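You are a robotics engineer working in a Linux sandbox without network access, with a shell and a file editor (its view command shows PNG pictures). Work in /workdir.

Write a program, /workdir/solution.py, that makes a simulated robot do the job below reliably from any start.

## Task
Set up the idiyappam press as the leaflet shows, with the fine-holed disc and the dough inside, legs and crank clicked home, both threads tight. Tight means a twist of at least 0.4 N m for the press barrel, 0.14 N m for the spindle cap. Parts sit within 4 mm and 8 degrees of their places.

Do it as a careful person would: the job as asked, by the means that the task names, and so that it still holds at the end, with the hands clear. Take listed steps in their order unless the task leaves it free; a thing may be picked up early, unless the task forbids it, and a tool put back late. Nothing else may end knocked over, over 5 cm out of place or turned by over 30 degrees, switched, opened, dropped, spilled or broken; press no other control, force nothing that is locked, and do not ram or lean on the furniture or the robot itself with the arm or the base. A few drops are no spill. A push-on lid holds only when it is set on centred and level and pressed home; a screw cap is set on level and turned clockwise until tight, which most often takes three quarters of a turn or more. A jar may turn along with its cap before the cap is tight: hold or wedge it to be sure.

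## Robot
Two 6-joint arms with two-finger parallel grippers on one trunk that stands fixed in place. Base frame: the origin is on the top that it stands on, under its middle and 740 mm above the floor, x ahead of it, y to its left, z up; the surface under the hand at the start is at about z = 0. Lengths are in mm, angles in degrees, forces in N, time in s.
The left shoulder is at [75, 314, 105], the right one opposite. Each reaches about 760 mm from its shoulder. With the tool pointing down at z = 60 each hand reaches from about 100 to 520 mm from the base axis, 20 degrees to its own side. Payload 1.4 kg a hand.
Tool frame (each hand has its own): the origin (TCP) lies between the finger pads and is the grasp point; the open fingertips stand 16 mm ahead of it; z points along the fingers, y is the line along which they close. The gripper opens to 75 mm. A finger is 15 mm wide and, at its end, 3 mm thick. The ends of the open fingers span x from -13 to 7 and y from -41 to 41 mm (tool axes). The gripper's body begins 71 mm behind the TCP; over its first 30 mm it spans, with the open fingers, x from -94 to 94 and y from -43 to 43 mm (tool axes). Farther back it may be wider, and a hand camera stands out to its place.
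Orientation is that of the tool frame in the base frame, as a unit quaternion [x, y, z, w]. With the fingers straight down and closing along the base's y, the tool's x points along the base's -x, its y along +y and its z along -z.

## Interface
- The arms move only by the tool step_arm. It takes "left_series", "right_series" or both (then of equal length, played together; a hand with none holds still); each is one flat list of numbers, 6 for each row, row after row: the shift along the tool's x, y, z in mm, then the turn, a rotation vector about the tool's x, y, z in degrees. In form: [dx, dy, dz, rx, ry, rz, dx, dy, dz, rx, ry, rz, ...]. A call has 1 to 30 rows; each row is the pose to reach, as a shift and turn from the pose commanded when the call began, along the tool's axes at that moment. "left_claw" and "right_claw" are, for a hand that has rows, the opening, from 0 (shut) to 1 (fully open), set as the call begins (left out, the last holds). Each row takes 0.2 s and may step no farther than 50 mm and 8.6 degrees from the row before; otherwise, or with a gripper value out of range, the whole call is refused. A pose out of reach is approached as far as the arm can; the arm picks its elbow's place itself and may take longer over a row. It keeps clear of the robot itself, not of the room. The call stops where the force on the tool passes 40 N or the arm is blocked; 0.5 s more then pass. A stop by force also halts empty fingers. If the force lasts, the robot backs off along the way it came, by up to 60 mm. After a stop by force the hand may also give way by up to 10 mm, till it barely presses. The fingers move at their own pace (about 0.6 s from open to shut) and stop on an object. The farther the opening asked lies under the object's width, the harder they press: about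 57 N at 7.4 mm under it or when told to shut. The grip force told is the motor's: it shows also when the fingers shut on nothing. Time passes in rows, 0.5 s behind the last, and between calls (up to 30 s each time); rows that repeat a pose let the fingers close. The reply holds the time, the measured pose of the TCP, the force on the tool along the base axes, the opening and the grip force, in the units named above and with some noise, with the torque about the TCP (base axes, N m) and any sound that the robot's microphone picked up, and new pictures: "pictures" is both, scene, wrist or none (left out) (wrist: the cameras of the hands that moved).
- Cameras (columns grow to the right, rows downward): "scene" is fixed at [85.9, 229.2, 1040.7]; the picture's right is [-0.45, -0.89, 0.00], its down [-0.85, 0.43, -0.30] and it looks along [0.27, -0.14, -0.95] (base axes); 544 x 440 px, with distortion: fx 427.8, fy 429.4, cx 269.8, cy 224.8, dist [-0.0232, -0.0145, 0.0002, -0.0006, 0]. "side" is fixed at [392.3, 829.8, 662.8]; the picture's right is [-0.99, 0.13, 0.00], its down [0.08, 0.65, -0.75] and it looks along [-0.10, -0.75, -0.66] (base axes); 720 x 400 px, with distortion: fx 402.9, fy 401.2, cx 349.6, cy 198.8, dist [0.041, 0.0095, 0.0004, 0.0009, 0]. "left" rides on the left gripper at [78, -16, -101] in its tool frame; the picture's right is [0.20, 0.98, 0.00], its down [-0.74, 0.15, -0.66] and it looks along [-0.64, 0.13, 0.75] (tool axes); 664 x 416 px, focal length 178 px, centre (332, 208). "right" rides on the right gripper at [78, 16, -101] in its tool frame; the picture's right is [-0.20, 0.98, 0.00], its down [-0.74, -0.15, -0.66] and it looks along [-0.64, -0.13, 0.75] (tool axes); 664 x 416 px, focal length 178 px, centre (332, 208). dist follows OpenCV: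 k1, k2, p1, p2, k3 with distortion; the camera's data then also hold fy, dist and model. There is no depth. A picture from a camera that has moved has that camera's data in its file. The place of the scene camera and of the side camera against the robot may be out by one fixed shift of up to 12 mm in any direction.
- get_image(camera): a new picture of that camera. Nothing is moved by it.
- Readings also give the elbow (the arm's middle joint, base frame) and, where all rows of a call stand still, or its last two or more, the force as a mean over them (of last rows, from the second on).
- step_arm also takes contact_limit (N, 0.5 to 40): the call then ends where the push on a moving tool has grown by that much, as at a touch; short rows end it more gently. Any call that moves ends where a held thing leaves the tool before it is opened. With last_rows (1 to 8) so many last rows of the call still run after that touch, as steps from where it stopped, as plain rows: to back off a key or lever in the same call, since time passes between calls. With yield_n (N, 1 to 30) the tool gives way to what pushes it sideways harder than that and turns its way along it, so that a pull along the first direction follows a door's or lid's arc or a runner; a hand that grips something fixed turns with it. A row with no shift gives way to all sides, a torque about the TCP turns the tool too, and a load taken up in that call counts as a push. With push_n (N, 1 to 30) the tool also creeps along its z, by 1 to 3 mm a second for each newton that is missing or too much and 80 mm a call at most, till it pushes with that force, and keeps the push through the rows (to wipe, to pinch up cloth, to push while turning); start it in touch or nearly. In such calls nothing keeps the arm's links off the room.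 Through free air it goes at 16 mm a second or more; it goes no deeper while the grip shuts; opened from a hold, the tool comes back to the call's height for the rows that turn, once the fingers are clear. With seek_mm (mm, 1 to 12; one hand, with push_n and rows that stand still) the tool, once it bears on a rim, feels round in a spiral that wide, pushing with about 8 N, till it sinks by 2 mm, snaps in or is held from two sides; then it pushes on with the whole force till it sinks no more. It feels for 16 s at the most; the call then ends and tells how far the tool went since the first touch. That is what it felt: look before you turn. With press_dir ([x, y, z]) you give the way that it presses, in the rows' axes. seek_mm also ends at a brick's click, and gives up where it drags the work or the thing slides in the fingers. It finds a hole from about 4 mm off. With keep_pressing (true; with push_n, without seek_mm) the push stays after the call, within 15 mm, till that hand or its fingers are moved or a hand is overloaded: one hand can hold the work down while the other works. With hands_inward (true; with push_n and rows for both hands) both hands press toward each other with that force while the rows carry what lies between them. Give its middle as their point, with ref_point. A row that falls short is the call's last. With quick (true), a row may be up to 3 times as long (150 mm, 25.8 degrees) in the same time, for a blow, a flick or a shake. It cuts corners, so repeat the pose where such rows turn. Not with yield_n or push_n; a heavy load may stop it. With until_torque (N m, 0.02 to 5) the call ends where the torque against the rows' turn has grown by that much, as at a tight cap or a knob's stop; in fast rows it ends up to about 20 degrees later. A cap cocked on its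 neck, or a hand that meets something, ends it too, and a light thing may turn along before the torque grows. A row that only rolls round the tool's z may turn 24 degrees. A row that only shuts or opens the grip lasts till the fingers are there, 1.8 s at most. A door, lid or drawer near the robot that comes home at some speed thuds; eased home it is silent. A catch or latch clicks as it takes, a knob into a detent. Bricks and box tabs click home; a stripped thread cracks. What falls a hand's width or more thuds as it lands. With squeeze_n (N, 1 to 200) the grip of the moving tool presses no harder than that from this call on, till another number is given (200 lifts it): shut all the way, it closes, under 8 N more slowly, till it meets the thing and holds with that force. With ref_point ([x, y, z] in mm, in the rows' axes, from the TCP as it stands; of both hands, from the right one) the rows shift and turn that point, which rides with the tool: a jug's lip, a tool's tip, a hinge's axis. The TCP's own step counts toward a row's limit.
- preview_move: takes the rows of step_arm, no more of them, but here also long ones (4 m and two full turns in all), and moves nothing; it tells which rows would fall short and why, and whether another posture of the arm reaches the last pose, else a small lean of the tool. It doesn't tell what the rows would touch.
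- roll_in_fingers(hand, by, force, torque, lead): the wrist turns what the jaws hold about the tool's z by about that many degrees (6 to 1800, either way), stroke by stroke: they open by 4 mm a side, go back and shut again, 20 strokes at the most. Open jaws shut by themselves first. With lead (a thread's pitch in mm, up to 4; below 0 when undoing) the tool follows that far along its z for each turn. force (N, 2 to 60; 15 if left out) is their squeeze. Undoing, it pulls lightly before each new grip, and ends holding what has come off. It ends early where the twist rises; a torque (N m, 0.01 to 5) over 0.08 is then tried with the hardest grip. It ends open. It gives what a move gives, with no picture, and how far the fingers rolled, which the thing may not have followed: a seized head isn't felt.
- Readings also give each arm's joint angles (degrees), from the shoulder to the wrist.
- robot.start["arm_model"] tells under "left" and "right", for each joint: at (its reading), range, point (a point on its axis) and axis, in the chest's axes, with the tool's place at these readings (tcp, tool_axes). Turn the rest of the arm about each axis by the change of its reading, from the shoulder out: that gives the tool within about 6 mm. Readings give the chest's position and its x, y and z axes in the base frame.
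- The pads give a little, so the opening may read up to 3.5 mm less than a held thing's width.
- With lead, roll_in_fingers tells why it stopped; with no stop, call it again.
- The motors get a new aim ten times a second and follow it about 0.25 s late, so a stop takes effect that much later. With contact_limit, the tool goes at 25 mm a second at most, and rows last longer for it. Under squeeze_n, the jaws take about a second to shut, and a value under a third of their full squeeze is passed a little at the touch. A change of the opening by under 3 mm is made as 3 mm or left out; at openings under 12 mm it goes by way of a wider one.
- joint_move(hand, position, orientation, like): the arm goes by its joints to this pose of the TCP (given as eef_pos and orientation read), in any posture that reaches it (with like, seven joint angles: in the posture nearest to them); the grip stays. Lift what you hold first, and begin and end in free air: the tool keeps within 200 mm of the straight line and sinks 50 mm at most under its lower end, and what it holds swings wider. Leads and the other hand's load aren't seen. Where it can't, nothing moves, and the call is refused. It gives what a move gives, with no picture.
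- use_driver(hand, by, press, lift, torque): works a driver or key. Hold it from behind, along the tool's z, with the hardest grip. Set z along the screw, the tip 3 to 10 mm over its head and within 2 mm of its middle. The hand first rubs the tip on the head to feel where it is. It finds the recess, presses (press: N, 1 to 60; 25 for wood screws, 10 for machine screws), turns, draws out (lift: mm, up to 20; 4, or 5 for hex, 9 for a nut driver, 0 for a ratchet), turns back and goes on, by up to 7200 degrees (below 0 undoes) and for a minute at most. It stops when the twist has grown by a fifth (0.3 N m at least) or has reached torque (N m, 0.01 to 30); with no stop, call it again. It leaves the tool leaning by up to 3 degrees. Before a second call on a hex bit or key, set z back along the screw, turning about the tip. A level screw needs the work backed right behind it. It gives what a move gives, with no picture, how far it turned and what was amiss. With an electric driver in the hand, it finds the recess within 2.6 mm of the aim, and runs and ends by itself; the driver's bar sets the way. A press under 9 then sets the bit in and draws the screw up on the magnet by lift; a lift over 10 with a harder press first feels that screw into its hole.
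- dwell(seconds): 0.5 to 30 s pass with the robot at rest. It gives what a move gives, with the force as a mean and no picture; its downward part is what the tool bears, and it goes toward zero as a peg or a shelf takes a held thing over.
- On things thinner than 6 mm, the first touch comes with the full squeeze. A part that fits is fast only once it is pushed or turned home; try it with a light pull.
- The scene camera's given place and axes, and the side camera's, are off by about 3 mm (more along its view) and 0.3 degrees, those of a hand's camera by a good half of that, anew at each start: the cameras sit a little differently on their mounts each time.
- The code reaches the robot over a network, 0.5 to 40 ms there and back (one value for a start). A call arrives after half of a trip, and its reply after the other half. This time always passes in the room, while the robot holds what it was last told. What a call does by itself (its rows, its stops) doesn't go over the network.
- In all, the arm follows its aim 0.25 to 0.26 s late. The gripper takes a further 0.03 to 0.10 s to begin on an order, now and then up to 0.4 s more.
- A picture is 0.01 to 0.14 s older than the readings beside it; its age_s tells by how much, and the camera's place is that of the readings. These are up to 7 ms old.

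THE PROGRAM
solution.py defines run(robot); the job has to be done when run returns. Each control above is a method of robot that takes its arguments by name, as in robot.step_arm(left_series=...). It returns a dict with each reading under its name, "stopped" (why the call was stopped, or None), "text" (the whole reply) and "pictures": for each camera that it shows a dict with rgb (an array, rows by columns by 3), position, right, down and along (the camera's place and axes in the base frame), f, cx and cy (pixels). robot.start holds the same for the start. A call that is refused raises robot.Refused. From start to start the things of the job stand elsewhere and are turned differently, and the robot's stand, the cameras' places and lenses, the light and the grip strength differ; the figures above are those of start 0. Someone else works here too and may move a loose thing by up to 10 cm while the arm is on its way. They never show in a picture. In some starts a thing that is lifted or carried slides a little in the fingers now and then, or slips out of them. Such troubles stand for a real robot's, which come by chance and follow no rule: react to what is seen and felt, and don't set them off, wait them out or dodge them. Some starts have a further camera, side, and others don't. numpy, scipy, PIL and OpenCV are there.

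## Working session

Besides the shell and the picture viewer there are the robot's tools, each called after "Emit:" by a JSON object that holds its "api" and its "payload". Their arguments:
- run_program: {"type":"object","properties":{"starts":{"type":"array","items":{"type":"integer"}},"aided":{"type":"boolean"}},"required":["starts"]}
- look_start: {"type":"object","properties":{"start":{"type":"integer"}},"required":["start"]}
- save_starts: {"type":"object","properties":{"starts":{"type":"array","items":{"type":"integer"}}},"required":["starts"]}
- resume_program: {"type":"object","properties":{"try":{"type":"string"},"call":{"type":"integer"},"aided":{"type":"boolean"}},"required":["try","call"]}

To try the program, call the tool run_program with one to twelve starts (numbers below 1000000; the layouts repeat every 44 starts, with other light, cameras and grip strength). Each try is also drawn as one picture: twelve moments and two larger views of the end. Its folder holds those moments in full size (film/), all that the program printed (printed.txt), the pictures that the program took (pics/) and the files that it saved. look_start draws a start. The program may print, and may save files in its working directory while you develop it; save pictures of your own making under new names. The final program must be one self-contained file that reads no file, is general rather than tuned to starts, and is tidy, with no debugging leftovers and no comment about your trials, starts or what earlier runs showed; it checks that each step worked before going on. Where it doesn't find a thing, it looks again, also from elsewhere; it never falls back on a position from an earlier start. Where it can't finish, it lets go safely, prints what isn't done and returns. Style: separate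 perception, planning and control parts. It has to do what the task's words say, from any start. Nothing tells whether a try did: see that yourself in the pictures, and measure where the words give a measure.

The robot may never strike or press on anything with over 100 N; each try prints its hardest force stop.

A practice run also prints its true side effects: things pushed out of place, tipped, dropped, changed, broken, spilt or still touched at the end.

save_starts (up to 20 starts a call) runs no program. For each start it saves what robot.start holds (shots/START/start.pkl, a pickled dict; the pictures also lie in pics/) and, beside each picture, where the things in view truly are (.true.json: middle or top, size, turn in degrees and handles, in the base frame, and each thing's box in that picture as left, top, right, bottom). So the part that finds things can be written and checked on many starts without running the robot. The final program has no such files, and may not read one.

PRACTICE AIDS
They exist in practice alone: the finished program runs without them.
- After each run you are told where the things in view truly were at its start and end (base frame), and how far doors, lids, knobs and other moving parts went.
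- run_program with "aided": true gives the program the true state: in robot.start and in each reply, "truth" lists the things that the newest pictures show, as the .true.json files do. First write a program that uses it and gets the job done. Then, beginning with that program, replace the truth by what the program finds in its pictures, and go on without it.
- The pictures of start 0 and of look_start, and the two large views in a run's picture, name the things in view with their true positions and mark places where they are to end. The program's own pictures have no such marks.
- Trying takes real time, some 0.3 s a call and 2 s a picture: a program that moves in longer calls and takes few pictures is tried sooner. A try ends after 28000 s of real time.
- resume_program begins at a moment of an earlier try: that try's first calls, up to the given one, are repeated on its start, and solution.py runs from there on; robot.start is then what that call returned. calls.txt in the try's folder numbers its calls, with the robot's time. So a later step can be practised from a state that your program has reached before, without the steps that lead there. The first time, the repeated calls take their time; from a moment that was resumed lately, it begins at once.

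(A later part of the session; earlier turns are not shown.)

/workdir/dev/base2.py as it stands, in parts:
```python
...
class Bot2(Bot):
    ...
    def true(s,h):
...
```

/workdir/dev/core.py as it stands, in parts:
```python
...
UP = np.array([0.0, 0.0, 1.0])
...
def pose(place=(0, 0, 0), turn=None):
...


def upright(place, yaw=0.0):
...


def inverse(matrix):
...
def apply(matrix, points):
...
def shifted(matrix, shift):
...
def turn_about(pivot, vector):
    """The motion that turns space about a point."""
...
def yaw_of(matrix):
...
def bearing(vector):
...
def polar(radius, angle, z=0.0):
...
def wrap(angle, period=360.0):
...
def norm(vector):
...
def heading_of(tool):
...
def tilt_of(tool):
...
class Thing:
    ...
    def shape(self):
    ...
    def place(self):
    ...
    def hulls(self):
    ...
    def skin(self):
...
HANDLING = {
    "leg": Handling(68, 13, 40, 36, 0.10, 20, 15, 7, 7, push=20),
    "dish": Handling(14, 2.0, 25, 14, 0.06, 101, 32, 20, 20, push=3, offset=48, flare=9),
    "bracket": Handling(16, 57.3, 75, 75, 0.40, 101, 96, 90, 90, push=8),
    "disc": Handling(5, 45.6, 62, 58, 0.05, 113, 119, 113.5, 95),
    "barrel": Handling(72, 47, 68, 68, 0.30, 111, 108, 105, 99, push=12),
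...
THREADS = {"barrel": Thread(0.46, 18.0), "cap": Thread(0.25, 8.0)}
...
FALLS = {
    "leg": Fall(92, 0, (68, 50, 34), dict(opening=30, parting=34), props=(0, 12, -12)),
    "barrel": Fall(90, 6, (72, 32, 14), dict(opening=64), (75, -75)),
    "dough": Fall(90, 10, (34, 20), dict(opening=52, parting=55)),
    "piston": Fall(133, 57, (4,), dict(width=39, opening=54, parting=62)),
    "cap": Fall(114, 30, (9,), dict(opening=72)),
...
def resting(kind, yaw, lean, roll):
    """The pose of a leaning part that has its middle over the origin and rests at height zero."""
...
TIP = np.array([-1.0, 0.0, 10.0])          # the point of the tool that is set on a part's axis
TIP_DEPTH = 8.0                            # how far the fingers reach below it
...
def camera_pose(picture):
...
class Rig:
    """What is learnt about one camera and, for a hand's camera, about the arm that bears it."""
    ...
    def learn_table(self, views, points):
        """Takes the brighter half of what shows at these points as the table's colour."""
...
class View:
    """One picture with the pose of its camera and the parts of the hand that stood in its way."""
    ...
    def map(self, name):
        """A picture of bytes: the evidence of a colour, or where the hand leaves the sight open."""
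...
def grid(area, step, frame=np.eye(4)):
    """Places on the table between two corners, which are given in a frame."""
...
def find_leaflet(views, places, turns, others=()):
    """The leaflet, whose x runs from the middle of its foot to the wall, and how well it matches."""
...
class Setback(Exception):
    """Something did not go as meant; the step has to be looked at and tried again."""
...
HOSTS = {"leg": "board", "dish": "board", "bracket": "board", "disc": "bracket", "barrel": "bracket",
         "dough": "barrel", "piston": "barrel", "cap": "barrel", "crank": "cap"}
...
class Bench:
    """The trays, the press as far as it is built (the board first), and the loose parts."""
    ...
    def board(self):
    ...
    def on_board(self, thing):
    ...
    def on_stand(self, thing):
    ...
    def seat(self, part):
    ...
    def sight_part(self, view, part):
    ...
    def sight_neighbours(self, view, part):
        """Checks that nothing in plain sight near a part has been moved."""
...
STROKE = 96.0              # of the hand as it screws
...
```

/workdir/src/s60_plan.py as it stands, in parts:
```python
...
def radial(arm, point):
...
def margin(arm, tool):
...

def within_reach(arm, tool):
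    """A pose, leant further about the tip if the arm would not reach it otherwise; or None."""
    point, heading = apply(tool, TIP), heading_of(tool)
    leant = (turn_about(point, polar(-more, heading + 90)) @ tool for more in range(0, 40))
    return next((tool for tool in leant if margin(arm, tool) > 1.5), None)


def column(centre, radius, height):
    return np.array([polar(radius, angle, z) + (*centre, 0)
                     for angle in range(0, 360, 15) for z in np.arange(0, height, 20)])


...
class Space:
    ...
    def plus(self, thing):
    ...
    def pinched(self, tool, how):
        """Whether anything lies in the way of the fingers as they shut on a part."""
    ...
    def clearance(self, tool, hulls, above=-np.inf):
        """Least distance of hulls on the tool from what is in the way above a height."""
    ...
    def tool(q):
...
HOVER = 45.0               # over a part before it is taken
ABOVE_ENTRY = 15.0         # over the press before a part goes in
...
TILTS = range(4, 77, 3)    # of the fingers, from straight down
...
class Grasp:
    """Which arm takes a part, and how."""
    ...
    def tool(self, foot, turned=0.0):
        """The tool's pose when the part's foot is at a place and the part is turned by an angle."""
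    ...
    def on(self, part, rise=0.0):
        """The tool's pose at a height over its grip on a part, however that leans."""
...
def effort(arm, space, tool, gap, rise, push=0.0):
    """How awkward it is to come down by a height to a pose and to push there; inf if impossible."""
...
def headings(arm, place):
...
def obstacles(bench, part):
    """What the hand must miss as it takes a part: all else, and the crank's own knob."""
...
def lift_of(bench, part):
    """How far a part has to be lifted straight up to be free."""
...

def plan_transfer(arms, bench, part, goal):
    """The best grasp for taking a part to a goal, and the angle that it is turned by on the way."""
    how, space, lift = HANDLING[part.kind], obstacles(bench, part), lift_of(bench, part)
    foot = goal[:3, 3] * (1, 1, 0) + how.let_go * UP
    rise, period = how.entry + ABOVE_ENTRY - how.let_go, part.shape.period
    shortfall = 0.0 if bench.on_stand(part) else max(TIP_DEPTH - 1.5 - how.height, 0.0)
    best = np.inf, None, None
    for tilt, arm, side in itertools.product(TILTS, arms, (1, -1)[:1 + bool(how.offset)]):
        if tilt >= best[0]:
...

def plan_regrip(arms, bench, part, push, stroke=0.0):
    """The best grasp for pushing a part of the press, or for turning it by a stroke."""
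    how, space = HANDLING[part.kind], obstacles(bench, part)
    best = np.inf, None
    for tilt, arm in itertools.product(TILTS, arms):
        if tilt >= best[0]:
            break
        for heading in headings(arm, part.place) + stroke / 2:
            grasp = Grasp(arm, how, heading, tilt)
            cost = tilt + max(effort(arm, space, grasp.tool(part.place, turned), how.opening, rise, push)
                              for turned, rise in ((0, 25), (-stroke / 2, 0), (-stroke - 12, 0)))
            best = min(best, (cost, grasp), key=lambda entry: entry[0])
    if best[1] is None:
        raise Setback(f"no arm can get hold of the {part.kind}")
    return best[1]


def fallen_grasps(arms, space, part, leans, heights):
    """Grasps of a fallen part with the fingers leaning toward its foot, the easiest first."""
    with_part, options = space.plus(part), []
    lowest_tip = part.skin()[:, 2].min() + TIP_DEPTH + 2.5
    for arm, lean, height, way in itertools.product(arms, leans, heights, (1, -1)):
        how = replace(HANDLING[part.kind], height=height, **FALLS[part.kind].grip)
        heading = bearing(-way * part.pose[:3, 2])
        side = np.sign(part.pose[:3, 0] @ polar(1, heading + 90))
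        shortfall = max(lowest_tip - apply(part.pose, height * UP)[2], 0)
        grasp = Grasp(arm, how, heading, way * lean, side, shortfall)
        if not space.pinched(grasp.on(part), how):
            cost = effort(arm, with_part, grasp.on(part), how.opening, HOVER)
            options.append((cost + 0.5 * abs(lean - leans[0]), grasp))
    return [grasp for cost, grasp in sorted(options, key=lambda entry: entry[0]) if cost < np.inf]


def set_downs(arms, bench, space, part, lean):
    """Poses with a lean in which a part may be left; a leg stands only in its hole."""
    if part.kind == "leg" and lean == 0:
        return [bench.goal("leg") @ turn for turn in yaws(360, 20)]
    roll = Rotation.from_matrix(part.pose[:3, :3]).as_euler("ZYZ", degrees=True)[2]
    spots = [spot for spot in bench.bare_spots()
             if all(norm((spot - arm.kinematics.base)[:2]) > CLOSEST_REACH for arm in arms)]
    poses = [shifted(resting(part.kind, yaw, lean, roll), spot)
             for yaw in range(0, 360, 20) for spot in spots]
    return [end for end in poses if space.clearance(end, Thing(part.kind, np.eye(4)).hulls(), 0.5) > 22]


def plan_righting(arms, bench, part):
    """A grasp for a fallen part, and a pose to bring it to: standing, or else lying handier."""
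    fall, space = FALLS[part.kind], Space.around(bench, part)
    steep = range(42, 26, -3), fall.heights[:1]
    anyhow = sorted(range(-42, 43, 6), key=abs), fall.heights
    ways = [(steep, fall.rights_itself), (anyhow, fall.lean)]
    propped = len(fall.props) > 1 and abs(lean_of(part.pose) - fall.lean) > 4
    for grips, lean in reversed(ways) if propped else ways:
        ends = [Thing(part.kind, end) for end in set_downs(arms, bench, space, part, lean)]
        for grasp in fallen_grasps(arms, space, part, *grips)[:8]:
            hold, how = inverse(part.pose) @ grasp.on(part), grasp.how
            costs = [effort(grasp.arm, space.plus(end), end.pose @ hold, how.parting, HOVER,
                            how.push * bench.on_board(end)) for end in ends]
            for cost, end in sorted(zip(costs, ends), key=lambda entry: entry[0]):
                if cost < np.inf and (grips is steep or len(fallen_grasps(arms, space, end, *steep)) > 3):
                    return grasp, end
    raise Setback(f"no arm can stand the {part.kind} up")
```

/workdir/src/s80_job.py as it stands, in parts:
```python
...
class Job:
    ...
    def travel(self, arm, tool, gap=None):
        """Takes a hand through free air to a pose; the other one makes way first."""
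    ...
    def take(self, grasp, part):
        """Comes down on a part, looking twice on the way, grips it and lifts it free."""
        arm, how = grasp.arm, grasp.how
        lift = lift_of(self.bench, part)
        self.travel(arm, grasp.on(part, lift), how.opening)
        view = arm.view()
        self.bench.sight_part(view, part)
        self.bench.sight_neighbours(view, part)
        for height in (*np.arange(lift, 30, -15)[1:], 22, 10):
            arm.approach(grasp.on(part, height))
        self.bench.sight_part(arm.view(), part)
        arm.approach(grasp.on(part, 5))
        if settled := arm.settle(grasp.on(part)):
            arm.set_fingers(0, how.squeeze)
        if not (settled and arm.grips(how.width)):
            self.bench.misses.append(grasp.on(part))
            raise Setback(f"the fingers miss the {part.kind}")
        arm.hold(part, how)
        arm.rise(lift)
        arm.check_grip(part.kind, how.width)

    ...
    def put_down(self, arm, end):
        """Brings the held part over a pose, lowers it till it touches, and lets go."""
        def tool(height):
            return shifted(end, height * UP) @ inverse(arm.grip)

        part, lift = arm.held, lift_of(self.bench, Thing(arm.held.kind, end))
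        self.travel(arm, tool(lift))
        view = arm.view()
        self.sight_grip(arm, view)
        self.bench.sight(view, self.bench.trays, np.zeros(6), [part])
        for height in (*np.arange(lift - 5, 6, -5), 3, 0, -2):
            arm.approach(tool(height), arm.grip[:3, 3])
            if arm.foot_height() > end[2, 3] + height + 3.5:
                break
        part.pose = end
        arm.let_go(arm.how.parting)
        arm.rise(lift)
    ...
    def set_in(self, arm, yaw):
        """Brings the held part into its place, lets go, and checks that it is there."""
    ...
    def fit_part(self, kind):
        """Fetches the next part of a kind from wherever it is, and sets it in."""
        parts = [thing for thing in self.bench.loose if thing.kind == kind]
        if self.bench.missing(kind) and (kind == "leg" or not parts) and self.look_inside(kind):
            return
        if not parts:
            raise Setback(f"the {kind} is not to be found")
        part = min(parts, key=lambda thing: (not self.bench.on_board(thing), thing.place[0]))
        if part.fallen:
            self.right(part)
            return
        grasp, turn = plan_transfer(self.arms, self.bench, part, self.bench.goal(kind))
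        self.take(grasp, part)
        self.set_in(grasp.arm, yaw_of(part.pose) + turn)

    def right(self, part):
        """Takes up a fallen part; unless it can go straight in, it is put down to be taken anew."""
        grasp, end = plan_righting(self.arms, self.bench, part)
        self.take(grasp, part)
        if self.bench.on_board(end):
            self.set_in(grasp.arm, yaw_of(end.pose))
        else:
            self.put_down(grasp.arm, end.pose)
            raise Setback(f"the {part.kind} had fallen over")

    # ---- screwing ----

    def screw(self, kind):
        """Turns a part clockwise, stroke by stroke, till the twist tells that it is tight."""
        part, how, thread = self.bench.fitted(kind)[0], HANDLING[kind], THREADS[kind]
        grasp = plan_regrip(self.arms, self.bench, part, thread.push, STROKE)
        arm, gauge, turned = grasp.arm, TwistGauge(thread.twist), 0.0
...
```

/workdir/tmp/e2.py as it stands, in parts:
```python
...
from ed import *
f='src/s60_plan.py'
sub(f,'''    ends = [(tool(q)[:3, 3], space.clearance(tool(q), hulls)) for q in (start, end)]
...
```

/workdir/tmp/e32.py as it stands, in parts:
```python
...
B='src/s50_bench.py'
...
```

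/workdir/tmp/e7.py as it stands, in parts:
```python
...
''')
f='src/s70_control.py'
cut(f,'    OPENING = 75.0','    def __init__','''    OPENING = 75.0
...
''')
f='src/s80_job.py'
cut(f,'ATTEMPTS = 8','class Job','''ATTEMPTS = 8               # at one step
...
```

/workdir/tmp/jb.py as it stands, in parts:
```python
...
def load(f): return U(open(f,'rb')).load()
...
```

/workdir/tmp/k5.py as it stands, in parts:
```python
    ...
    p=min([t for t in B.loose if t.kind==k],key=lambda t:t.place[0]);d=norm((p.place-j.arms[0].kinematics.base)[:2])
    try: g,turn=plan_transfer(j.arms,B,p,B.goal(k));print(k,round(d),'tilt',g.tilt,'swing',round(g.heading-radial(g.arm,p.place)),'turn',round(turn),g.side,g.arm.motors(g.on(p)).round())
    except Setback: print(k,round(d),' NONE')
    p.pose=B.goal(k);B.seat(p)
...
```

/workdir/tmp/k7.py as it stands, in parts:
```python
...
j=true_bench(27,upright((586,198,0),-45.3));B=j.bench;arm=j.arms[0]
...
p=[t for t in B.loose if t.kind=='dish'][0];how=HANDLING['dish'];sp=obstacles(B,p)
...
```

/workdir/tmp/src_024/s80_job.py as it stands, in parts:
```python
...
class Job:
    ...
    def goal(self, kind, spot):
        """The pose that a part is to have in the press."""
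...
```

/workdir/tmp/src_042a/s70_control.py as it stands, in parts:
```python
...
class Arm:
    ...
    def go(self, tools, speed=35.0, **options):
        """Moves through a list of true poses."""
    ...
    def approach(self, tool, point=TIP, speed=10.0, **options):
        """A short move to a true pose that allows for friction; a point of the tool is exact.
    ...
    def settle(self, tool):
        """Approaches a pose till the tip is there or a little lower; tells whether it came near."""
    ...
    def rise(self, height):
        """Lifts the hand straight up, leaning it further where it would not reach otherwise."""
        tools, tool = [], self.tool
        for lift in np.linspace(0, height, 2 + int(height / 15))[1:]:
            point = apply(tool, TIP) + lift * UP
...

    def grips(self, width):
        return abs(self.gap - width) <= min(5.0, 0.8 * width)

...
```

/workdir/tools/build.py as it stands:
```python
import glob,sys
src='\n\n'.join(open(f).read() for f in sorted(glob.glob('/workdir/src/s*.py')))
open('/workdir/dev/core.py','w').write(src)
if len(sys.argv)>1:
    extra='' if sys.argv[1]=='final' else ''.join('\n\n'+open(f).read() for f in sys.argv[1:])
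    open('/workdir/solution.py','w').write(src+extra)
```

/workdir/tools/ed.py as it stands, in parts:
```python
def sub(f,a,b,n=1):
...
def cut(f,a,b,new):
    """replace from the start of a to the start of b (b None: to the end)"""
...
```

```bash
cd /workdir && cat > tmp/e.py <<'E'
import sys;sys.path.insert(0,'tools')
from ed import *
f='src/s60_plan.py'
cut(f,'def within_reach(','def column(','''def within_reach(arm, tool):
    """A pose, leant further about the tip where that brings it into reach."""
    point, across = apply(tool, TIP), heading_of(tool) + 90
    leant = (turn_about(point, polar(-more, across)) @ tool for more in np.arange(0, 82 - tilt_of(tool), 2))
    return next((option for option in leant if margin(arm, option) > 1.0), tool)


''')
cut(f,'def plan_transfer(','def plan_regrip(','''def standing_grasps(arms, bench, part):
    """All grasps of a standing part, the steepest first."""
    how = HANDLING[part.kind]
    shortfall = 0.0 if bench.on_stand(part) else max(TIP_DEPTH - 1.5 - how.height, 0.0)
    return [Grasp(arm, how, heading, tilt, side, shortfall)
            for tilt, arm, side in itertools.product(TILTS, arms, (1, -1)[:1 + bool(how.offset)])
            for heading in headings(arm, part.place)]


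def plan_transfer(arms, bench, part, goal):
    """The best grasp for taking a part to a goal and the angle that it is turned by on the way, or None."""
    how, space, lift = HANDLING[part.kind], obstacles(bench, part), lift_of(bench, part)
    foot = goal[:3, 3] * (1, 1, 0) + how.let_go * UP
    rise, period = how.entry + ABOVE_ENTRY - how.let_go, part.shape.period

    @functools.cache
    def placing(grasp):
        return effort(grasp.arm, space, grasp.tool(foot), how.parting, rise, how.push)

    least, best = np.inf, None
    for grasp in standing_grasps(arms, bench, part):
        if grasp.tilt >= least:
            break
        taking = grasp.tilt + effort(grasp.arm, space, grasp.on(part), how.opening, lift)
        if taking >= least or space.pinched(grasp.on(part), how):
            continue
        ends = []
        if period:
            turn = yaw_of(goal) - yaw_of(part.pose)
            ends += [(wrap(grasp.heading + turn + k), 0) for k in np.arange(0, 360, period)]
        if part.kind != "bracket":
            ends += [(end, 10 * bool(period)) for end in headings(grasp.arm, foot)]
        for end, penalty in ends:
            cost = taking + penalty + placing(replace(grasp, heading=end))
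            if cost < least:
                least, best = cost, (grasp, wrap(end - grasp.heading))
    return best


''')
cut(f,'def fallen_grasps(','def set_downs(','''def cheapest(options, cost):
    """Those options that are possible at all, by growing cost."""
    costs = [cost(option) for option in options]
    return [options[i] for i in np.argsort(costs, kind="stable") if costs[i] < np.inf]


def fallen_grasps(arms, space, part, leans, heights):
    """Grasps of a fallen part with the fingers leaning toward its foot, the easiest first."""
    def cost(grasp):
        return (effort(grasp.arm, with_part, grasp.on(part), grasp.how.opening, HOVER)
                + 0.5 * abs(grasps[grasp] - leans[0]))

    with_part, grasps = space.plus(part), {}
    lowest_tip = part.skin()[:, 2].min() + TIP_DEPTH + 2.5
    for arm, lean, height, way in itertools.product(arms, leans, heights, (1, -1)):
        how = replace(HANDLING[part.kind], height=height, **FALLS[part.kind].grip)
        heading = bearing(-way * part.pose[:3, 2])
        side = np.sign(part.pose[:3, 0] @ polar(1, heading + 90))
        shortfall = max(lowest_tip - apply(part.pose, height * UP)[2], 0)
        grasps[Grasp(arm, how, heading, way * lean, side, shortfall)] = lean
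    return cheapest([grasp for grasp in grasps if not space.pinched(grasp.on(part), grasp.how)], cost)


''')
sub(f,'''    poses = [shifted(resting(part.kind, yaw, lean, roll), spot)
             for yaw in range(0, 360, 20) for spot in spots]
    return [end for end in poses if space.clearance(end, Thing(part.kind, np.eye(4)).hulls(), 0.5) > 22]
''','''    poses = [shifted(resting(part.kind, yaw, lean, roll), spot)
             for yaw in range(0, 360, 20) for spot in spots]
    return [end for end in poses if space.clearance(end, Thing(part.kind, np.eye(4)).hulls(), 0.5) > 22]


def easiest_ends(bench, space, grasp, part, poses):
    """The part in those poses that a grasp can bring it to, the easiest first."""
    def cost(end):
        around = space.plus(end) if part.fallen else space
        return effort(grasp.arm, around, end.pose @ hold, grasp.how.parting, HOVER,
                      grasp.how.push * bench.on_board(end))

    hold = inverse(part.pose) @ grasp.on(part)
    return cheapest([Thing(part.kind, end) for end in poses], cost)


def plan_relay(arms, bench, part):
    """A grasp for a standing part that cannot go straight in, and a handier pose to bring it to."""
    def cost(grasp):
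        return grasp.tilt + effort(grasp.arm, space, grasp.on(part), grasp.how.opening, 10)

    space = obstacles(bench, part)
    poses = set_downs(arms, bench, space, part, 0)
    free = [grasp for grasp in standing_grasps(arms, bench, part)
            if not space.pinched(grasp.on(part), grasp.how)]
    for grasp in cheapest(free, cost)[:8]:
        if ends := easiest_ends(bench, space, grasp, part, poses):
            return grasp, ends[0]
    raise Setback(f"no arm can bring the {part.kind} to its place")
''')
cut(f,'        ends = [Thing(part.kind, end) for end in set_downs(arms, bench, space, part, lean)]','    raise Setback(f"no arm can stand','''        poses = set_downs(arms, bench, space, part, lean)
        for grasp in fallen_grasps(arms, space, part, *grips)[:8]:
            for end in easiest_ends(bench, space, grasp, part, poses):
                if grips is steep or len(fallen_grasps(arms, space, end, *steep)) > 3:
                    return grasp, end
''')
f='src/s70_control.py'
cut(f,'        tools, tool = [], self.tool\n','    def grips(','''        lifts = np.linspace(0, height, 2 + int(height / 15))[1:]
        tools = [within_reach(self, shifted(self.tool, lift * UP)) for lift in lifts]
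        self.go([tool for tool in tools if margin(self, tool) > 1.0], 15.0)

''')
f='src/s80_job.py'
cut(f,'        arm, how = grasp.arm, grasp.how\n        lift = lift_of','        if settled :=','''        def tool(height):
            return within_reach(arm, grasp.on(part, height))

        arm, how = grasp.arm, grasp.how
        lift = lift_of(self.bench, part)
        self.travel(arm, tool(lift), how.opening)
        view = arm.view()
        self.bench.sight_part(view, part)
        self.bench.sight_neighbours(view, part)
        for height in (*np.arange(lift, 30, -15)[1:], 22, 10):
            arm.approach(tool(height))
        self.bench.sight_part(arm.view(), part)
        arm.approach(tool(5))
''')
sub(f,'arm.settle(grasp.on(part))','arm.settle(tool(0))')
cut(f,'        if part.fallen:\n            self.right(part)','    # ---- screwing','''        if part.fallen:
            self.relay(part, *plan_righting(self.arms, self.bench, part))
        elif plan := plan_transfer(self.arms, self.bench, part, self.bench.goal(kind)):
            grasp, turn = plan
            self.take(grasp, part)
            self.set_in(grasp.arm, yaw_of(part.pose) + turn)
        else:
            self.relay(part, *plan_relay(self.arms, self.bench, part))

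    def relay(self, part, grasp, end):
        """Takes up an awkward part; unless it can go straight in, it is put down to be taken anew."""
        self.take(grasp, part)
        if self.bench.on_board(end):
            self.set_in(grasp.arm, yaw_of(end.pose))
        else:
            self.put_down(grasp.arm, end.pose)
            raise Setback(f"the {part.kind} had to be put down and must be taken anew")

''')
E
python tmp/e.py; python tools/build.py; cat tools/plans.py; sed -i "s/try: g,turn=plan_transfer(j.arms,B,p,B.goal(k));/try: g,turn=plan_transfer(j.arms,B,p,B.goal(k)) or 1\/0;/; s/except Setback: print(k,round(d)/except ZeroDivisionError: print(k,round(d)/" tmp/k5.py
cat >> tmp/k7.py <<'E'
import time;t=time.time();g,e=plan_relay(j.arms,B,p);print(g.tilt,g.heading-radial(arm,p.place),g.side,e.place,yaw_of(e.pose),time.time()-t)
p.pose=e.pose;g,turn=plan_transfer(j.arms,B,p,B.goal('dish'));print(g.tilt,g.side,turn)
E
export OMP_NUM_THREADS=1; python tmp/k5.py | tail -13; python tmp/k7.py | tail -2
```

```text
"""planning regression: every step of some recorded benches"""
import sys;sys.path.insert(0,'/workdir/tmp')
from jb import *
for d in sys.argv[1:]:
    n,j,_=load(f'{d}/step0.pkl');B=j.bench;out=[];t0=time.time()
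    for k in ['leg']*3+list(HOSTS)[1:]:
        p=min([t for t in B.loose if t.kind==k],key=lambda t:t.place[0])
        try: g,turn=plan_transfer(j.arms,B,p,B.goal(k));out.append(f'{k[:3]} {g.arm.name[0]}{g.tilt}')
        except Setback: out.append(k+' NONE')
        p.pose=B.goal(k);B.seat(p)
        if k in THREADS:
            try: g=plan_regrip(j.arms,B,p,THREADS[k].push,STROKE);out.append(f'({g.arm.name[0]}{g.tilt})')
            except Setback: out.append('(NONE)')
            p.pose=upright((*p.place[:2],HANDLING[k].home))
    print(d[5:],*out,round(time.time()-t0))
leg 617 tilt 43 swing 0 turn -36 1 [ 13.  51. -42.  37.   0.   0.]
leg 671 tilt 55 swing 0 turn -53 1 [ 15.  55. -42.  21.  -0.  -0.]
leg 724 tilt 70 swing 0 turn -65 1 [ 16.  61. -42.  -1.   0.   0.]
dish 688 tilt 49 swing 30 turn -58 1 [ 28.  62. -47.  26. -16. -26.]
bracket 535 tilt 22 swing 0 turn 13 1 [ 27.  52. -39.  54.  -0.  -0.]
disc 179 tilt 4 swing 15 turn 24 1 [-39. -11.  46.  51.  -1. -13.]
barrel 368 tilt 16 swing 15 turn 11 1 [-31.  15.   5.  54.  -4. -15.]
  screw 25
dough 288 tilt 25 swing 0 turn 24 1 [-25.  -9.  39.  35.  -0.   0.]
piston 265 tilt 19 swing 0 turn 39 1 [-41.  -7.  42.  35.   0.  -0.]
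cap 354 tilt 19 swing 0 turn 51 1 [-52.  13.  23.  35.   0.   0.]
  screw 28
crank 268 tilt 34 swing 75 turn -2 1 [-72.   2.  37.  50. -34. -88.]
49 45.00000000000001 1 [211.09 501.06   0.  ] -160.00000000000003 4.651767015457153
4 -1 -84.748407635313/workdir/tmp/k7.py:14: UserWarning: Gimbal lock detected. Setting third angle to zero since it is not possible to uniquely determine all angles.
  import time;t=time.time();g,e=plan_relay(j.arms,B,p);print(g.tilt,g.heading-radial(arm,p.place),g.side,e.place,yaw_of(e.pose),time.time()-t)
```

```bash
cd /workdir && cat > tmp/e.py <<'E'
import sys;sys.path.insert(0,'tools')
from ed import *
sub('src/s60_plan.py','''Rotation.from_matrix(part.pose[:3, :3]).as_euler("ZYZ", degrees=True)[2]''','bearing((-part.pose[2, 0], part.pose[2, 1]))')
E
python tmp/e.py; python tools/build.py; cat tmp/k3.py; ls runs | tail -30; cat > tmp/k8.py <<'E'
import sys;sys.path.insert(0,'tmp')
from jb import *
for s in map(int,sys.argv[1:]):
    t0=time.time()
    S=pickle.load(open(f'/workdir/shots/{s}/start.pkl','rb'));p=S['pictures']['scene'];v=View(p,Rig(camera_pose(p)))
    L=json.load(open(f'/workdir/shots/{s}/pics/000_scene.true.json'));L=L if isinstance(L,list) else next(v for v in L.values() if isinstance(v,list))
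    v.rig.learn_table([v], grid(((100, -400), (400, 400)), 20.0))
    q,lf=find_leaflet([v],grid(((250, -450), (700, 450)), 8.0),range(-60,61,3))
    try:
        b=Bench(v,lf);tb=[t for t in L if t['name']=='round press board'];tt=[t for t in L if t['name']=='dark tray']
        e=norm(b.board.place[:2]-tb[0]['centre'][:2]) if tb else -1
        te=[round(min(norm(t.place[:2]-u['centre'][:2]) for u in tt)) for t in b.trays]
        print(s,round(q,2),lf.place[:2].round(),round(yaw_of(lf.pose),1),'board',b.board.place[:2].round(),'rel',apply(inverse(lf.pose),b.board.place)[:2].round(),'err',round(e),te,round(time.time()-t0))
    except Setback as e: print(s,round(q,2),lf.place[:2].round(),e)
E
export OMP_NUM_THREADS=1; timeout 550 python tmp/k8.py 88 89 90 91 92 93 94 95 96 97 98 99 100 101 102 103 104 105 106 107 71 115
```

```text
"""leaflet from the start's scene picture, any yaw"""
import sys;sys.path.insert(0,'tmp')
from jb import *
import os
def truth(s):
    T={}
    for f in glob.glob(f'shots/{s}/pics/*.true.json'):
        L=json.load(open(f));L=L if isinstance(L,list) else next(v for v in L.values() if isinstance(v,list))
        for t in L: T[t['name'],tuple(t['centre'])]=t
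    return list(T.values())
if __name__=='__main__':
  ims=[];t0=time.time()
  for s in sorted(os.listdir('shots'),key=int)[int(sys.argv[1])::int(sys.argv[2])]:
    p=pickle.load(open(f'shots/{s}/start.pkl','rb'))['pictures']['scene'];v=View(p,Rig(camera_pose(p)))
    T=truth(s);b=[t for t in T if t['name']=='round press board'];B=np.r_[b[0]['centre'][:2],0] if b else np.zeros(3)
    v.rig.learn_table([v],grid(np.array([(100,-400),(400,400)]),20.))
    places=grid(np.array([(250,-450),(700,450)]),8.0)
    out=[]
    for spot in scan(functools.partial(likeness,[v],SHAPES['leaflet'],2),[upright((0,0,0),a) for a in range(-60,61,3)],places,3):
        th=Thing('leaflet',spot);fit([v],[th],[on_table(th,8,2)],(4,3,2));out.append((match([v],th),th))
    out=best_first(out);th=out[0][1]
    vis=v.inside(v.project(th.skin())).mean()
    print(s,'q %.2f'%out[0][0],th.place[:2].round(),round(yaw_of(th.pose),1),'board in it',apply(inverse(th.pose),B)[:2].round(),'vis %.2f'%vis)
    ims.append(label(overlay(v,[th]),s))
  print(time.time()-t0);sheet([cv2.resize(i,None,fx=.6,fy=.6) for i in ims[:20]],5)
037_start323
037_start326
038_start314
038_start315
038_start316
038_start317
038_start318
038_start319
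038_start320
038_start321
039_start314
039_start315
039_start316
039_start317
039_start319
039_start320
039_start322
039_start323
040_start20
040_start21
040_start22
040_start23
040_start24
040_start25
041_start26
041_start27
041_start28
041_start29
041_start30
041_start31
88 0.56 [520.  56.] -0.0 board [353.  67.] rel [-167.   11.] err 10 [9, 10] 14
89 0.57 [511. 185.] 0.0 board [364. 166.] rel [-148.  -19.] err 5 [4, 6] 14
90 0.45 [514. 129.] 2.2 board [325. 159.] rel [-188.   37.] err 11 [12, 10] 15
91 0.58 [518.  -7.] -0.6 board [337. -41.] rel [-181.  -36.] err 7 [6, 7] 15
92 0.42 [473.  84.] 3.0 board [293. 116.] rel [-179.   41.] err 7 [7, 7] 14
93 0.44 [ 508. -131.] -3.0 board [ 324. -130.] rel [-184.   -9.] err 7 [5, 7] 17
94 0.51 [477. 118.] -0.0 board [271. 127.] rel [-207.    9.] err 2 [3, 2] 20
95 0.51 [539. 204.] 1.7 board [367. 178.] rel [-173.  -21.] err 13 [14, 14] 21
96 0.46 [524.  63.] -0.1 board [351.  55.] rel [-172.   -9.] err 18 [18, 16] 21
97 0.41 [ 513. -132.] 0.8 board [ 297. -113.] rel [-216.   21.] err 14 [16, 12] 21
98 0.43 [ 493. -170.] the board is not in sight
99 0.58 [530. 170.] -0.5 board [315. 152.] rel [-215.  -20.] err 7 [6, 8] 18
100 0.42 [ 516. -143.] -3.4 board [ 321. -143.] rel [-195.  -11.] err 4 [5, 4] 16
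101 0.42 [ 507. -137.] 2.1 board [ 292. -125.] rel [-214.   19.] err 17 [19, 13] 14
102 0.48 [529.  79.] -1.8 board [337. 100.] rel [-193.   15.] err 7 [7, 9] 14
103 0.44 [538. 161.] the board is not in sight
104 0.57 [ 533. -120.] 0.5 board [ 314. -116.] rel [-219.    5.] err 3 [4, 4] 13
105 0.43 [522. 159.] 1.8 board [330. 155.] rel [-192.    2.] err 10 [11, 10] 13
106 0.63 [531. 131.] 0.6 board [353. 161.] rel [-177.   32.] err 1 [1, 1] 15
107 0.36 [522.  67.] 2.9 board [351.  82.] rel [-170.   23.] err 8 [9, 7] 20
71 0.59 [602. 187.] -44.5 board [446. 291.] rel [-184.  -35.] err 9 [9, 581] 20
115 0.49 [578. 191.] -43.6 board [428. 289.] rel [-176.  -32.] err 9 [8, 567] 18
```

```bash
cd /workdir && python - <<'E'
import json
for s in (27,71):
    L=json.load(open(f'/workdir/shots/{s}/pics/000_scene.true.json'));L=L if isinstance(L,list) else next(v for v in L.values() if isinstance(v,list))
    print([(t['name'],t['centre']) for t in L if 'tray' in t['name']])
E
cat > tools/plans.py <<'E'
"""planning regression: every step of some recorded benches"""
import sys;sys.path.insert(0,'/workdir/tmp')
from jb import *
for d in sys.argv[1:]:
    n,j,_=load(f'{d}/step0.pkl');B=j.bench;out=[];t0=time.time()
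    if not hasattr(B,'leaflet') or not isinstance(B.leaflet,Thing): B.leaflet=Thing('leaflet',upright((B.board.place[0]+165,B.board.place[1],0)))
    arms=getattr(j,'arms',None) or j.body.arms
    for k in ['leg']*3+list(HOSTS)[1:]:
        p=min([t for t in B.loose if t.kind==k],key=lambda t:t.place[0])
        r=plan_transfer(arms,B,p,B.goal(k));out.append(f'{k[:3]} {r[0].arm.name[0]}{r[0].tilt}' if r else k+' NONE')
        p.pose=B.goal(k);B.seat(p)
        if k in THREADS:
            try: g=plan_regrip(arms,B,p,THREADS[k].push,STROKE);out.append(f'({g.arm.name[0]}{g.tilt})')
            except Setback: out.append('(NONE)')
            p.pose=upright((*p.place[:2],HANDLING[k].home))
    print(d[5:],*out,round(time.time()-t0))
E
export OMP_NUM_THREADS=1; python tools/plans.py runs/040_* runs/041_start2[689] runs/041_start3* runs/037_*
```

```text
[('dark tray', [241.0, 102.0, 7.0])]
[('dark tray', [241.0, 102.0, 7.0])]
040_start20 leg l16 leg l4 leg l16 dis l4 bra r4 dis r4 bar r13 (r19) dou r22 pis r16 cap r13 (r22) cra r31 7
040_start21 leg l13 leg l10 leg l10 dis l4 bra l7 dis l16 bar r28 (l34) dou l25 pis l25 cap r31 (l34) cra l37 11
040_start22 leg l4 leg l4 leg l4 dis l4 bra l4 dis l16 bar r28 (l22) dou l22 pis l25 cap r28 (l25) cra l37 7
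040_start23 leg r25 leg r37 leg l19 dis r4 bra r4 dis r4 bar r13 (r19) dou r22 pis r16 cap r13 (r22) cra r34 7
040_start24 leg l10 leg l4 leg l4 dis l4 bra l4 dis l4 bar l16 (l16) dou l22 pis l16 cap l31 (l19) cra l31 6
040_start25 leg l16 leg l13 leg l10 dis l4 bra l4 dis l4 bar l19 (l25) dou l22 pis l19 cap l34 (l28) cra l37 6
041_start26 leg l13 leg l10 leg l7 dis l4 bra l4 dis l4 bar l16 (l16) dou l22 pis l16 cap l31 (l19) cra l34 5
041_start28 leg l4 leg l7 leg l10 dis l7 bra l4 dis l4 bar l16 (l16) dou l19 pis l13 cap l31 (l19) cra l28 5
041_start29 leg l7 leg l4 leg l4 dis l7 bra l7 dis r19 bar r28 (l28) dou l25 pis l28 cap r28 (l28) cra l40 6
041_start30 leg l4 leg l4 leg l4 dis l4 bra l4 dis l4 bar l10 (l10) dou l19 pis l13 cap l25 (l16) cra l28 5
041_start31 leg l28 leg l28 leg l10 dis l10 bra r7 dis r4 bar r13 (r16) dou r19 pis r16 cap r13 (r19) cra r34 8
037_start309 leg l4 leg l7 leg l13 dis l4 bra l4 dis l4 bar l19 (l16) dou l19 pis l16 cap l31 (l19) cra l28 8
037_start310 leg l16 leg l10 leg l10 dis l4 bra l4 dis l4 bar l16 (l22) dou l22 pis l16 cap l28 (l25) cra l34 9
037_start311 leg l19 leg l7 leg l13 dis l4 bra l13 dis r7 bar r19 (r28) dou r25 pis r22 cap r19 (r28) cra r34 9
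037_start312 leg l4 leg l4 leg l4 dis l4 bra l4 dis l4 bar l13 (l10) dou l19 pis l13 cap r28 (l16) cra l28 7
037_start313 leg l28 leg l7 leg l22 dis l4 bra r4 dis r4 bar r13 (r19) dou r22 pis r16 cap r13 (r22) cra r31 8
037_start322 leg l10 leg l13 leg l13 dis l7 bra l7 dis l19 bar l31 (l31) dou l25 pis l25 cap r31 (l34) cra l43 9
037_start323 leg l10 leg l7 leg l4 dis l4 bra l4 dis l4 bar l16 (l10) dou l19 pis l13 cap l28 (l16) cra l31 6
037_start326 leg l7 leg l10 leg l13 dis l4 bra l4 dis l7 bar l22 (l25) dou l22 pis l19 cap l34 (l25) cra l34 6
```

```bash
cd /workdir && python tools/build.py dev/wrap.py
```

```text
(no output)
```

Emit:
{"api": "run_program", "payload": {"starts": [71,115,353,357], "aided": true}}

```text
start 71: the program ran to its end; ended at 1271 s after 751 calls; force stops 0; side effects: none; picture: runs/043_start71/film.png
truly, at the start (base frame, mm): round press board middle [437.0, 289.0, 10.0], turned -139.0 degrees; noodle dish middle [675.0, 608.0, 14.0], turned -152.0 degrees; three-cornered bracket middle [543.0, 531.0, 15.0], turned -152.0 degrees; fine-holed disc middle [195.0, 182.0, 16.0], turned -137.0 degrees; rice dough roll middle [320.0, 176.0, 31.0], turned -137.0 degrees; brass piston middle [260.0, 126.0, 16.0], turned -137.0 degrees; press leg middle [757.0, 495.0, 54.0], turned -152.0 degrees; press leg middle [709.0, 469.0, 54.0], turned -152.0 degrees; press leg middle [660.0, 444.0, 54.0], turned -152.0 degrees; press barrel middle [360.0, 97.0, 44.0], turned -137.0 degrees; spindle cap middle [277.0, 20.0, 39.0], turned -137.0 degrees; press crank middle [181.0, 54.0, 23.0], turned -137.0 degrees; star-holed disc middle [253.0, 236.0, 16.0], turned -137.0 degrees; dark tray middle [241.0, 102.0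, 7.0], turned -137.0 degrees; slotted disc middle [136.0, 128.0, 16.0], turned -137.0 degrees
truly, at the end (base frame, mm): round press board middle [438.0, 288.0, 10.0], turned -142.0 degrees; noodle dish middle [436.0, 287.0, 30.0], turned 141.0 degrees; three-cornered bracket middle [447.0, 276.0, 101.0], turned -142.0 degrees; fine-holed disc middle [437.0, 288.0, 97.0], turned -117.0 degrees; rice dough roll middle [439.0, 288.0, 126.0], turned -115.0 degrees; brass piston middle [439.0, 287.0, 165.0], turned -115.0 degrees; press leg middle [377.0, 279.0, 54.0], turned 140.0 degrees; press leg middle [461.0, 346.0, 54.0], turned -118.0 degrees; press leg middle [476.0, 239.0, 54.0], turned -164.0 degrees; press barrel middle [420.0, 276.0, 139.0], turned -146.0 degrees; spindle cap middle [438.0, 288.0, 204.0], turned -88.0 degrees; press crank middle [443.0, 261.0, 246.0], turned -80.0 degrees; dark tray middle [241.0, 102.0, 7.0], turned -137.0 degrees; star-holed disc middle [253.0, 236.0, 16.0], turned -137.0 degrees; slotted disc middle [136.0, 128.0, 16.0], turned -137.0 degrees
SLID? 144 dish [-4.3  2.8 -8.4] 8
Setback (set in the dish): the dish sits off its place
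Setback (set in the disc): stopped in row 5 (left hand): the held thing left the tool; the commanded pose is now the measured one
SLID? 556 cap [ 0.4  0.7 -4.6] 1
The press is set up.

start 115: the program ran to its end; ended at 1059 s after 642 calls; force stops 0; side effects: none; picture: runs/043_start115/film.png
truly, at the start (base frame, mm): round press board middle [437.0, 289.0, 10.0], turned -139.0 degrees; noodle dish middle [675.0, 608.0, 14.0], turned -152.0 degrees; three-cornered bracket middle [543.0, 531.0, 15.0], turned -152.0 degrees; fine-holed disc middle [195.0, 182.0, 16.0], turned -137.0 degrees; rice dough roll middle [320.0, 176.0, 31.0], turned -137.0 degrees; brass piston middle [260.0, 126.0, 16.0], turned -137.0 degrees; press leg middle [757.0, 495.0, 54.0], turned -152.0 degrees; press leg middle [709.0, 469.0, 54.0], turned -152.0 degrees; press leg middle [660.0, 444.0, 54.0], turned -152.0 degrees; press barrel middle [360.0, 97.0, 44.0], turned -137.0 degrees; spindle cap middle [277.0, 20.0, 39.0], turned -137.0 degrees; press crank middle [181.0, 54.0, 23.0], turned -137.0 degrees; dark tray middle [241.0, 102.0, 7.0], turned -137.0 degrees; star-holed disc middle [253.0, 236.0, 16.0], turned -137.0 degrees; slotted disc middle [136.0, 128.0, 16.0], turned -137.0 degrees
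truly, at the end (base frame, mm): round press board middle [436.0, 289.0, 10.0], turned -143.0 degrees; noodle dish middle [435.0, 289.0, 30.0], turned 145.0 degrees; three-cornered bracket middle [445.0, 276.0, 101.0], turned -144.0 degrees; fine-holed disc middle [436.0, 289.0, 97.0], turned -114.0 degrees; rice dough roll middle [437.0, 289.0, 126.0], turned -115.0 degrees; brass piston middle [437.0, 288.0, 165.0], turned -112.0 degrees; press leg middle [375.0, 281.0, 54.0], turned -131.0 degrees; press leg middle [460.0, 346.0, 54.0], turned -118.0 degrees; press leg middle [474.0, 239.0, 54.0], turned 165.0 degrees; press barrel middle [418.0, 277.0, 139.0], turned -147.0 degrees; spindle cap middle [436.0, 289.0, 204.0], turned -86.0 degrees; press crank middle [414.0, 273.0, 246.0], turned -144.0 degrees; dark tray middle [241.0, 102.0, 7.0], turned -137.0 degrees; star-holed disc middle [253.0, 236.0, 16.0], turned -137.0 degrees; slotted disc middle [136.0, 128.0, 16.0], turned -137.0 degrees
The press is set up.

start 353: the program ran to its end; ended at 1051 s after 646 calls; force stops 0; side effects: none; picture: runs/043_start353/film.png
truly, at the start (base frame, mm): round press board middle [365.0, 161.0, 10.0], turned -95.0 degrees; noodle dish middle [311.0, 539.0, 14.0], turned -92.0 degrees; three-cornered bracket middle [311.0, 386.0, 15.0], turned -92.0 degrees; fine-holed disc middle [268.0, -91.0, 16.0], turned -90.0 degrees; rice dough roll middle [359.0, -3.0, 31.0], turned -90.0 degrees; brass piston middle [353.0, -81.0, 16.0], turned -90.0 degrees; press leg middle [449.0, 554.0, 54.0], turned -92.0 degrees; press leg middle [448.0, 499.0, 54.0], turned -92.0 degrees; press leg middle [446.0, 444.0, 54.0], turned -92.0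 degrees; press barrel middle [443.0, -28.0, 44.0], turned -90.0 degrees; spindle cap middle [442.0, -142.0, 39.0], turned -90.0 degrees; press crank middle [352.0, -188.0, 23.0], turned -90.0 degrees; slotted disc middle [267.0, -171.0, 16.0], turned -90.0 degrees; dark tray middle [348.0, 453.0, 10.0], turned -92.0 degrees; dark tray middle [358.0, -111.0, 7.0], turned -90.0 degrees; star-holed disc middle [268.0, -11.0, 16.0], turned -90.0 degrees
truly, at the end (base frame, mm): round press board middle [363.0, 158.0, 10.0], turned -96.0 degrees; noodle dish middle [363.0, 159.0, 30.0], turned -161.0 degrees; three-cornered bracket middle [378.0, 156.0, 101.0], turned -96.0 degrees; fine-holed disc middle [362.0, 157.0, 97.0], turned -55.0 degrees; rice dough roll middle [362.0, 158.0, 126.0], turned -70.0 degrees; brass piston middle [362.0, 158.0, 165.0], turned -63.0 degrees; press leg middle [326.0, 108.0, 54.0], turned -161.0 degrees; press leg middle [338.0, 215.0, 54.0], turned -137.0 degrees; press leg middle [425.0, 151.0, 54.0], turned -135.0 degrees; press barrel middle [359.0, 137.0, 139.0], turned -100.0 degrees; spindle cap middle [362.0, 158.0, 204.0], turned -82.0 degrees; press crank middle [359.0, 131.0, 246.0], turned -97.0 degrees; dark tray middle [348.0, 453.0, 10.0], turned -92.0 degrees
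The press is set up.

start 357: the program ran to its end; ended at 1107 s after 647 calls; force stops 0; side effects: none; picture: runs/043_start357/film.png
truly, at the start (base frame, mm): round press board middle [328.0, -125.0, 10.0], turned -107.0 degrees; noodle dish middle [280.0, 266.0, 14.0], turned -101.0 degrees; three-cornered bracket middle [257.0, 115.0, 15.0], turned -101.0 degrees; fine-holed disc middle [268.0, -385.0, 16.0], turned -87.0 degrees; rice dough roll middle [352.0, -292.0, 31.0], turned -87.0 degrees; brass piston middle [352.0, -371.0, 16.0], turned -87.0 degrees; press leg middle [419.0, 260.0, 54.0], turned -101.0 degrees; press leg middle [409.0, 206.0, 54.0], turned -101.0 degrees; press leg middle [399.0, 152.0, 54.0], turned -101.0 degrees; press barrel middle [439.0, -312.0, 44.0], turned -87.0 degrees; spindle cap middle [445.0, -425.0, 39.0], turned -87.0 degrees; press crank middle [358.0, -478.0, 23.0], turned -87.0 degrees; dark tray middle [359.0, -400.0, 7.0], turned -87.0 degrees; star-holed disc middle [263.0, -306.0, 16.0], turned -87.0 degrees; dark tray middle [304.0, 175.0, 10.0], turned -101.0 degrees; slotted disc middle [272.0, -465.0, 16.0], turned -87.0 degrees
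truly, at the end (base frame, mm): round press board middle [327.0, -124.0, 10.0], turned -113.0 degrees; noodle dish middle [327.0, -122.0, 30.0], turned 144.0 degrees; three-cornered bracket middle [341.0, -130.0, 101.0], turned -113.0 degrees; fine-holed disc middle [327.0, -125.0, 97.0], turned -36.0 degrees; rice dough roll middle [327.0, -123.0, 126.0], turned -55.0 degrees; brass piston middle [328.0, -124.0, 165.0], turned -40.0 degrees; press leg middle [278.0, -161.0, 54.0], turned -165.0 degrees; press leg middle [319.0, -62.0, 54.0], turned -148.0 degrees; press leg middle [384.0, -148.0, 54.0], turned -137.0 degrees; press barrel middle [318.0, -143.0, 139.0], turned -117.0 degrees; spindle cap middle [327.0, -124.0, 204.0], turned -36.0 degrees; press crank middle [317.0, -149.0, 246.0], turned -113.0 degrees; slotted disc middle [272.0, -465.0, 16.0], turned -87.0 degrees; star-holed disc middle [263.0, -306.0, 16.0], turned -87.0 degrees; dark tray middle [359.0, -400.0, 7.0], turned -87.0 degrees
The press is set up.
```

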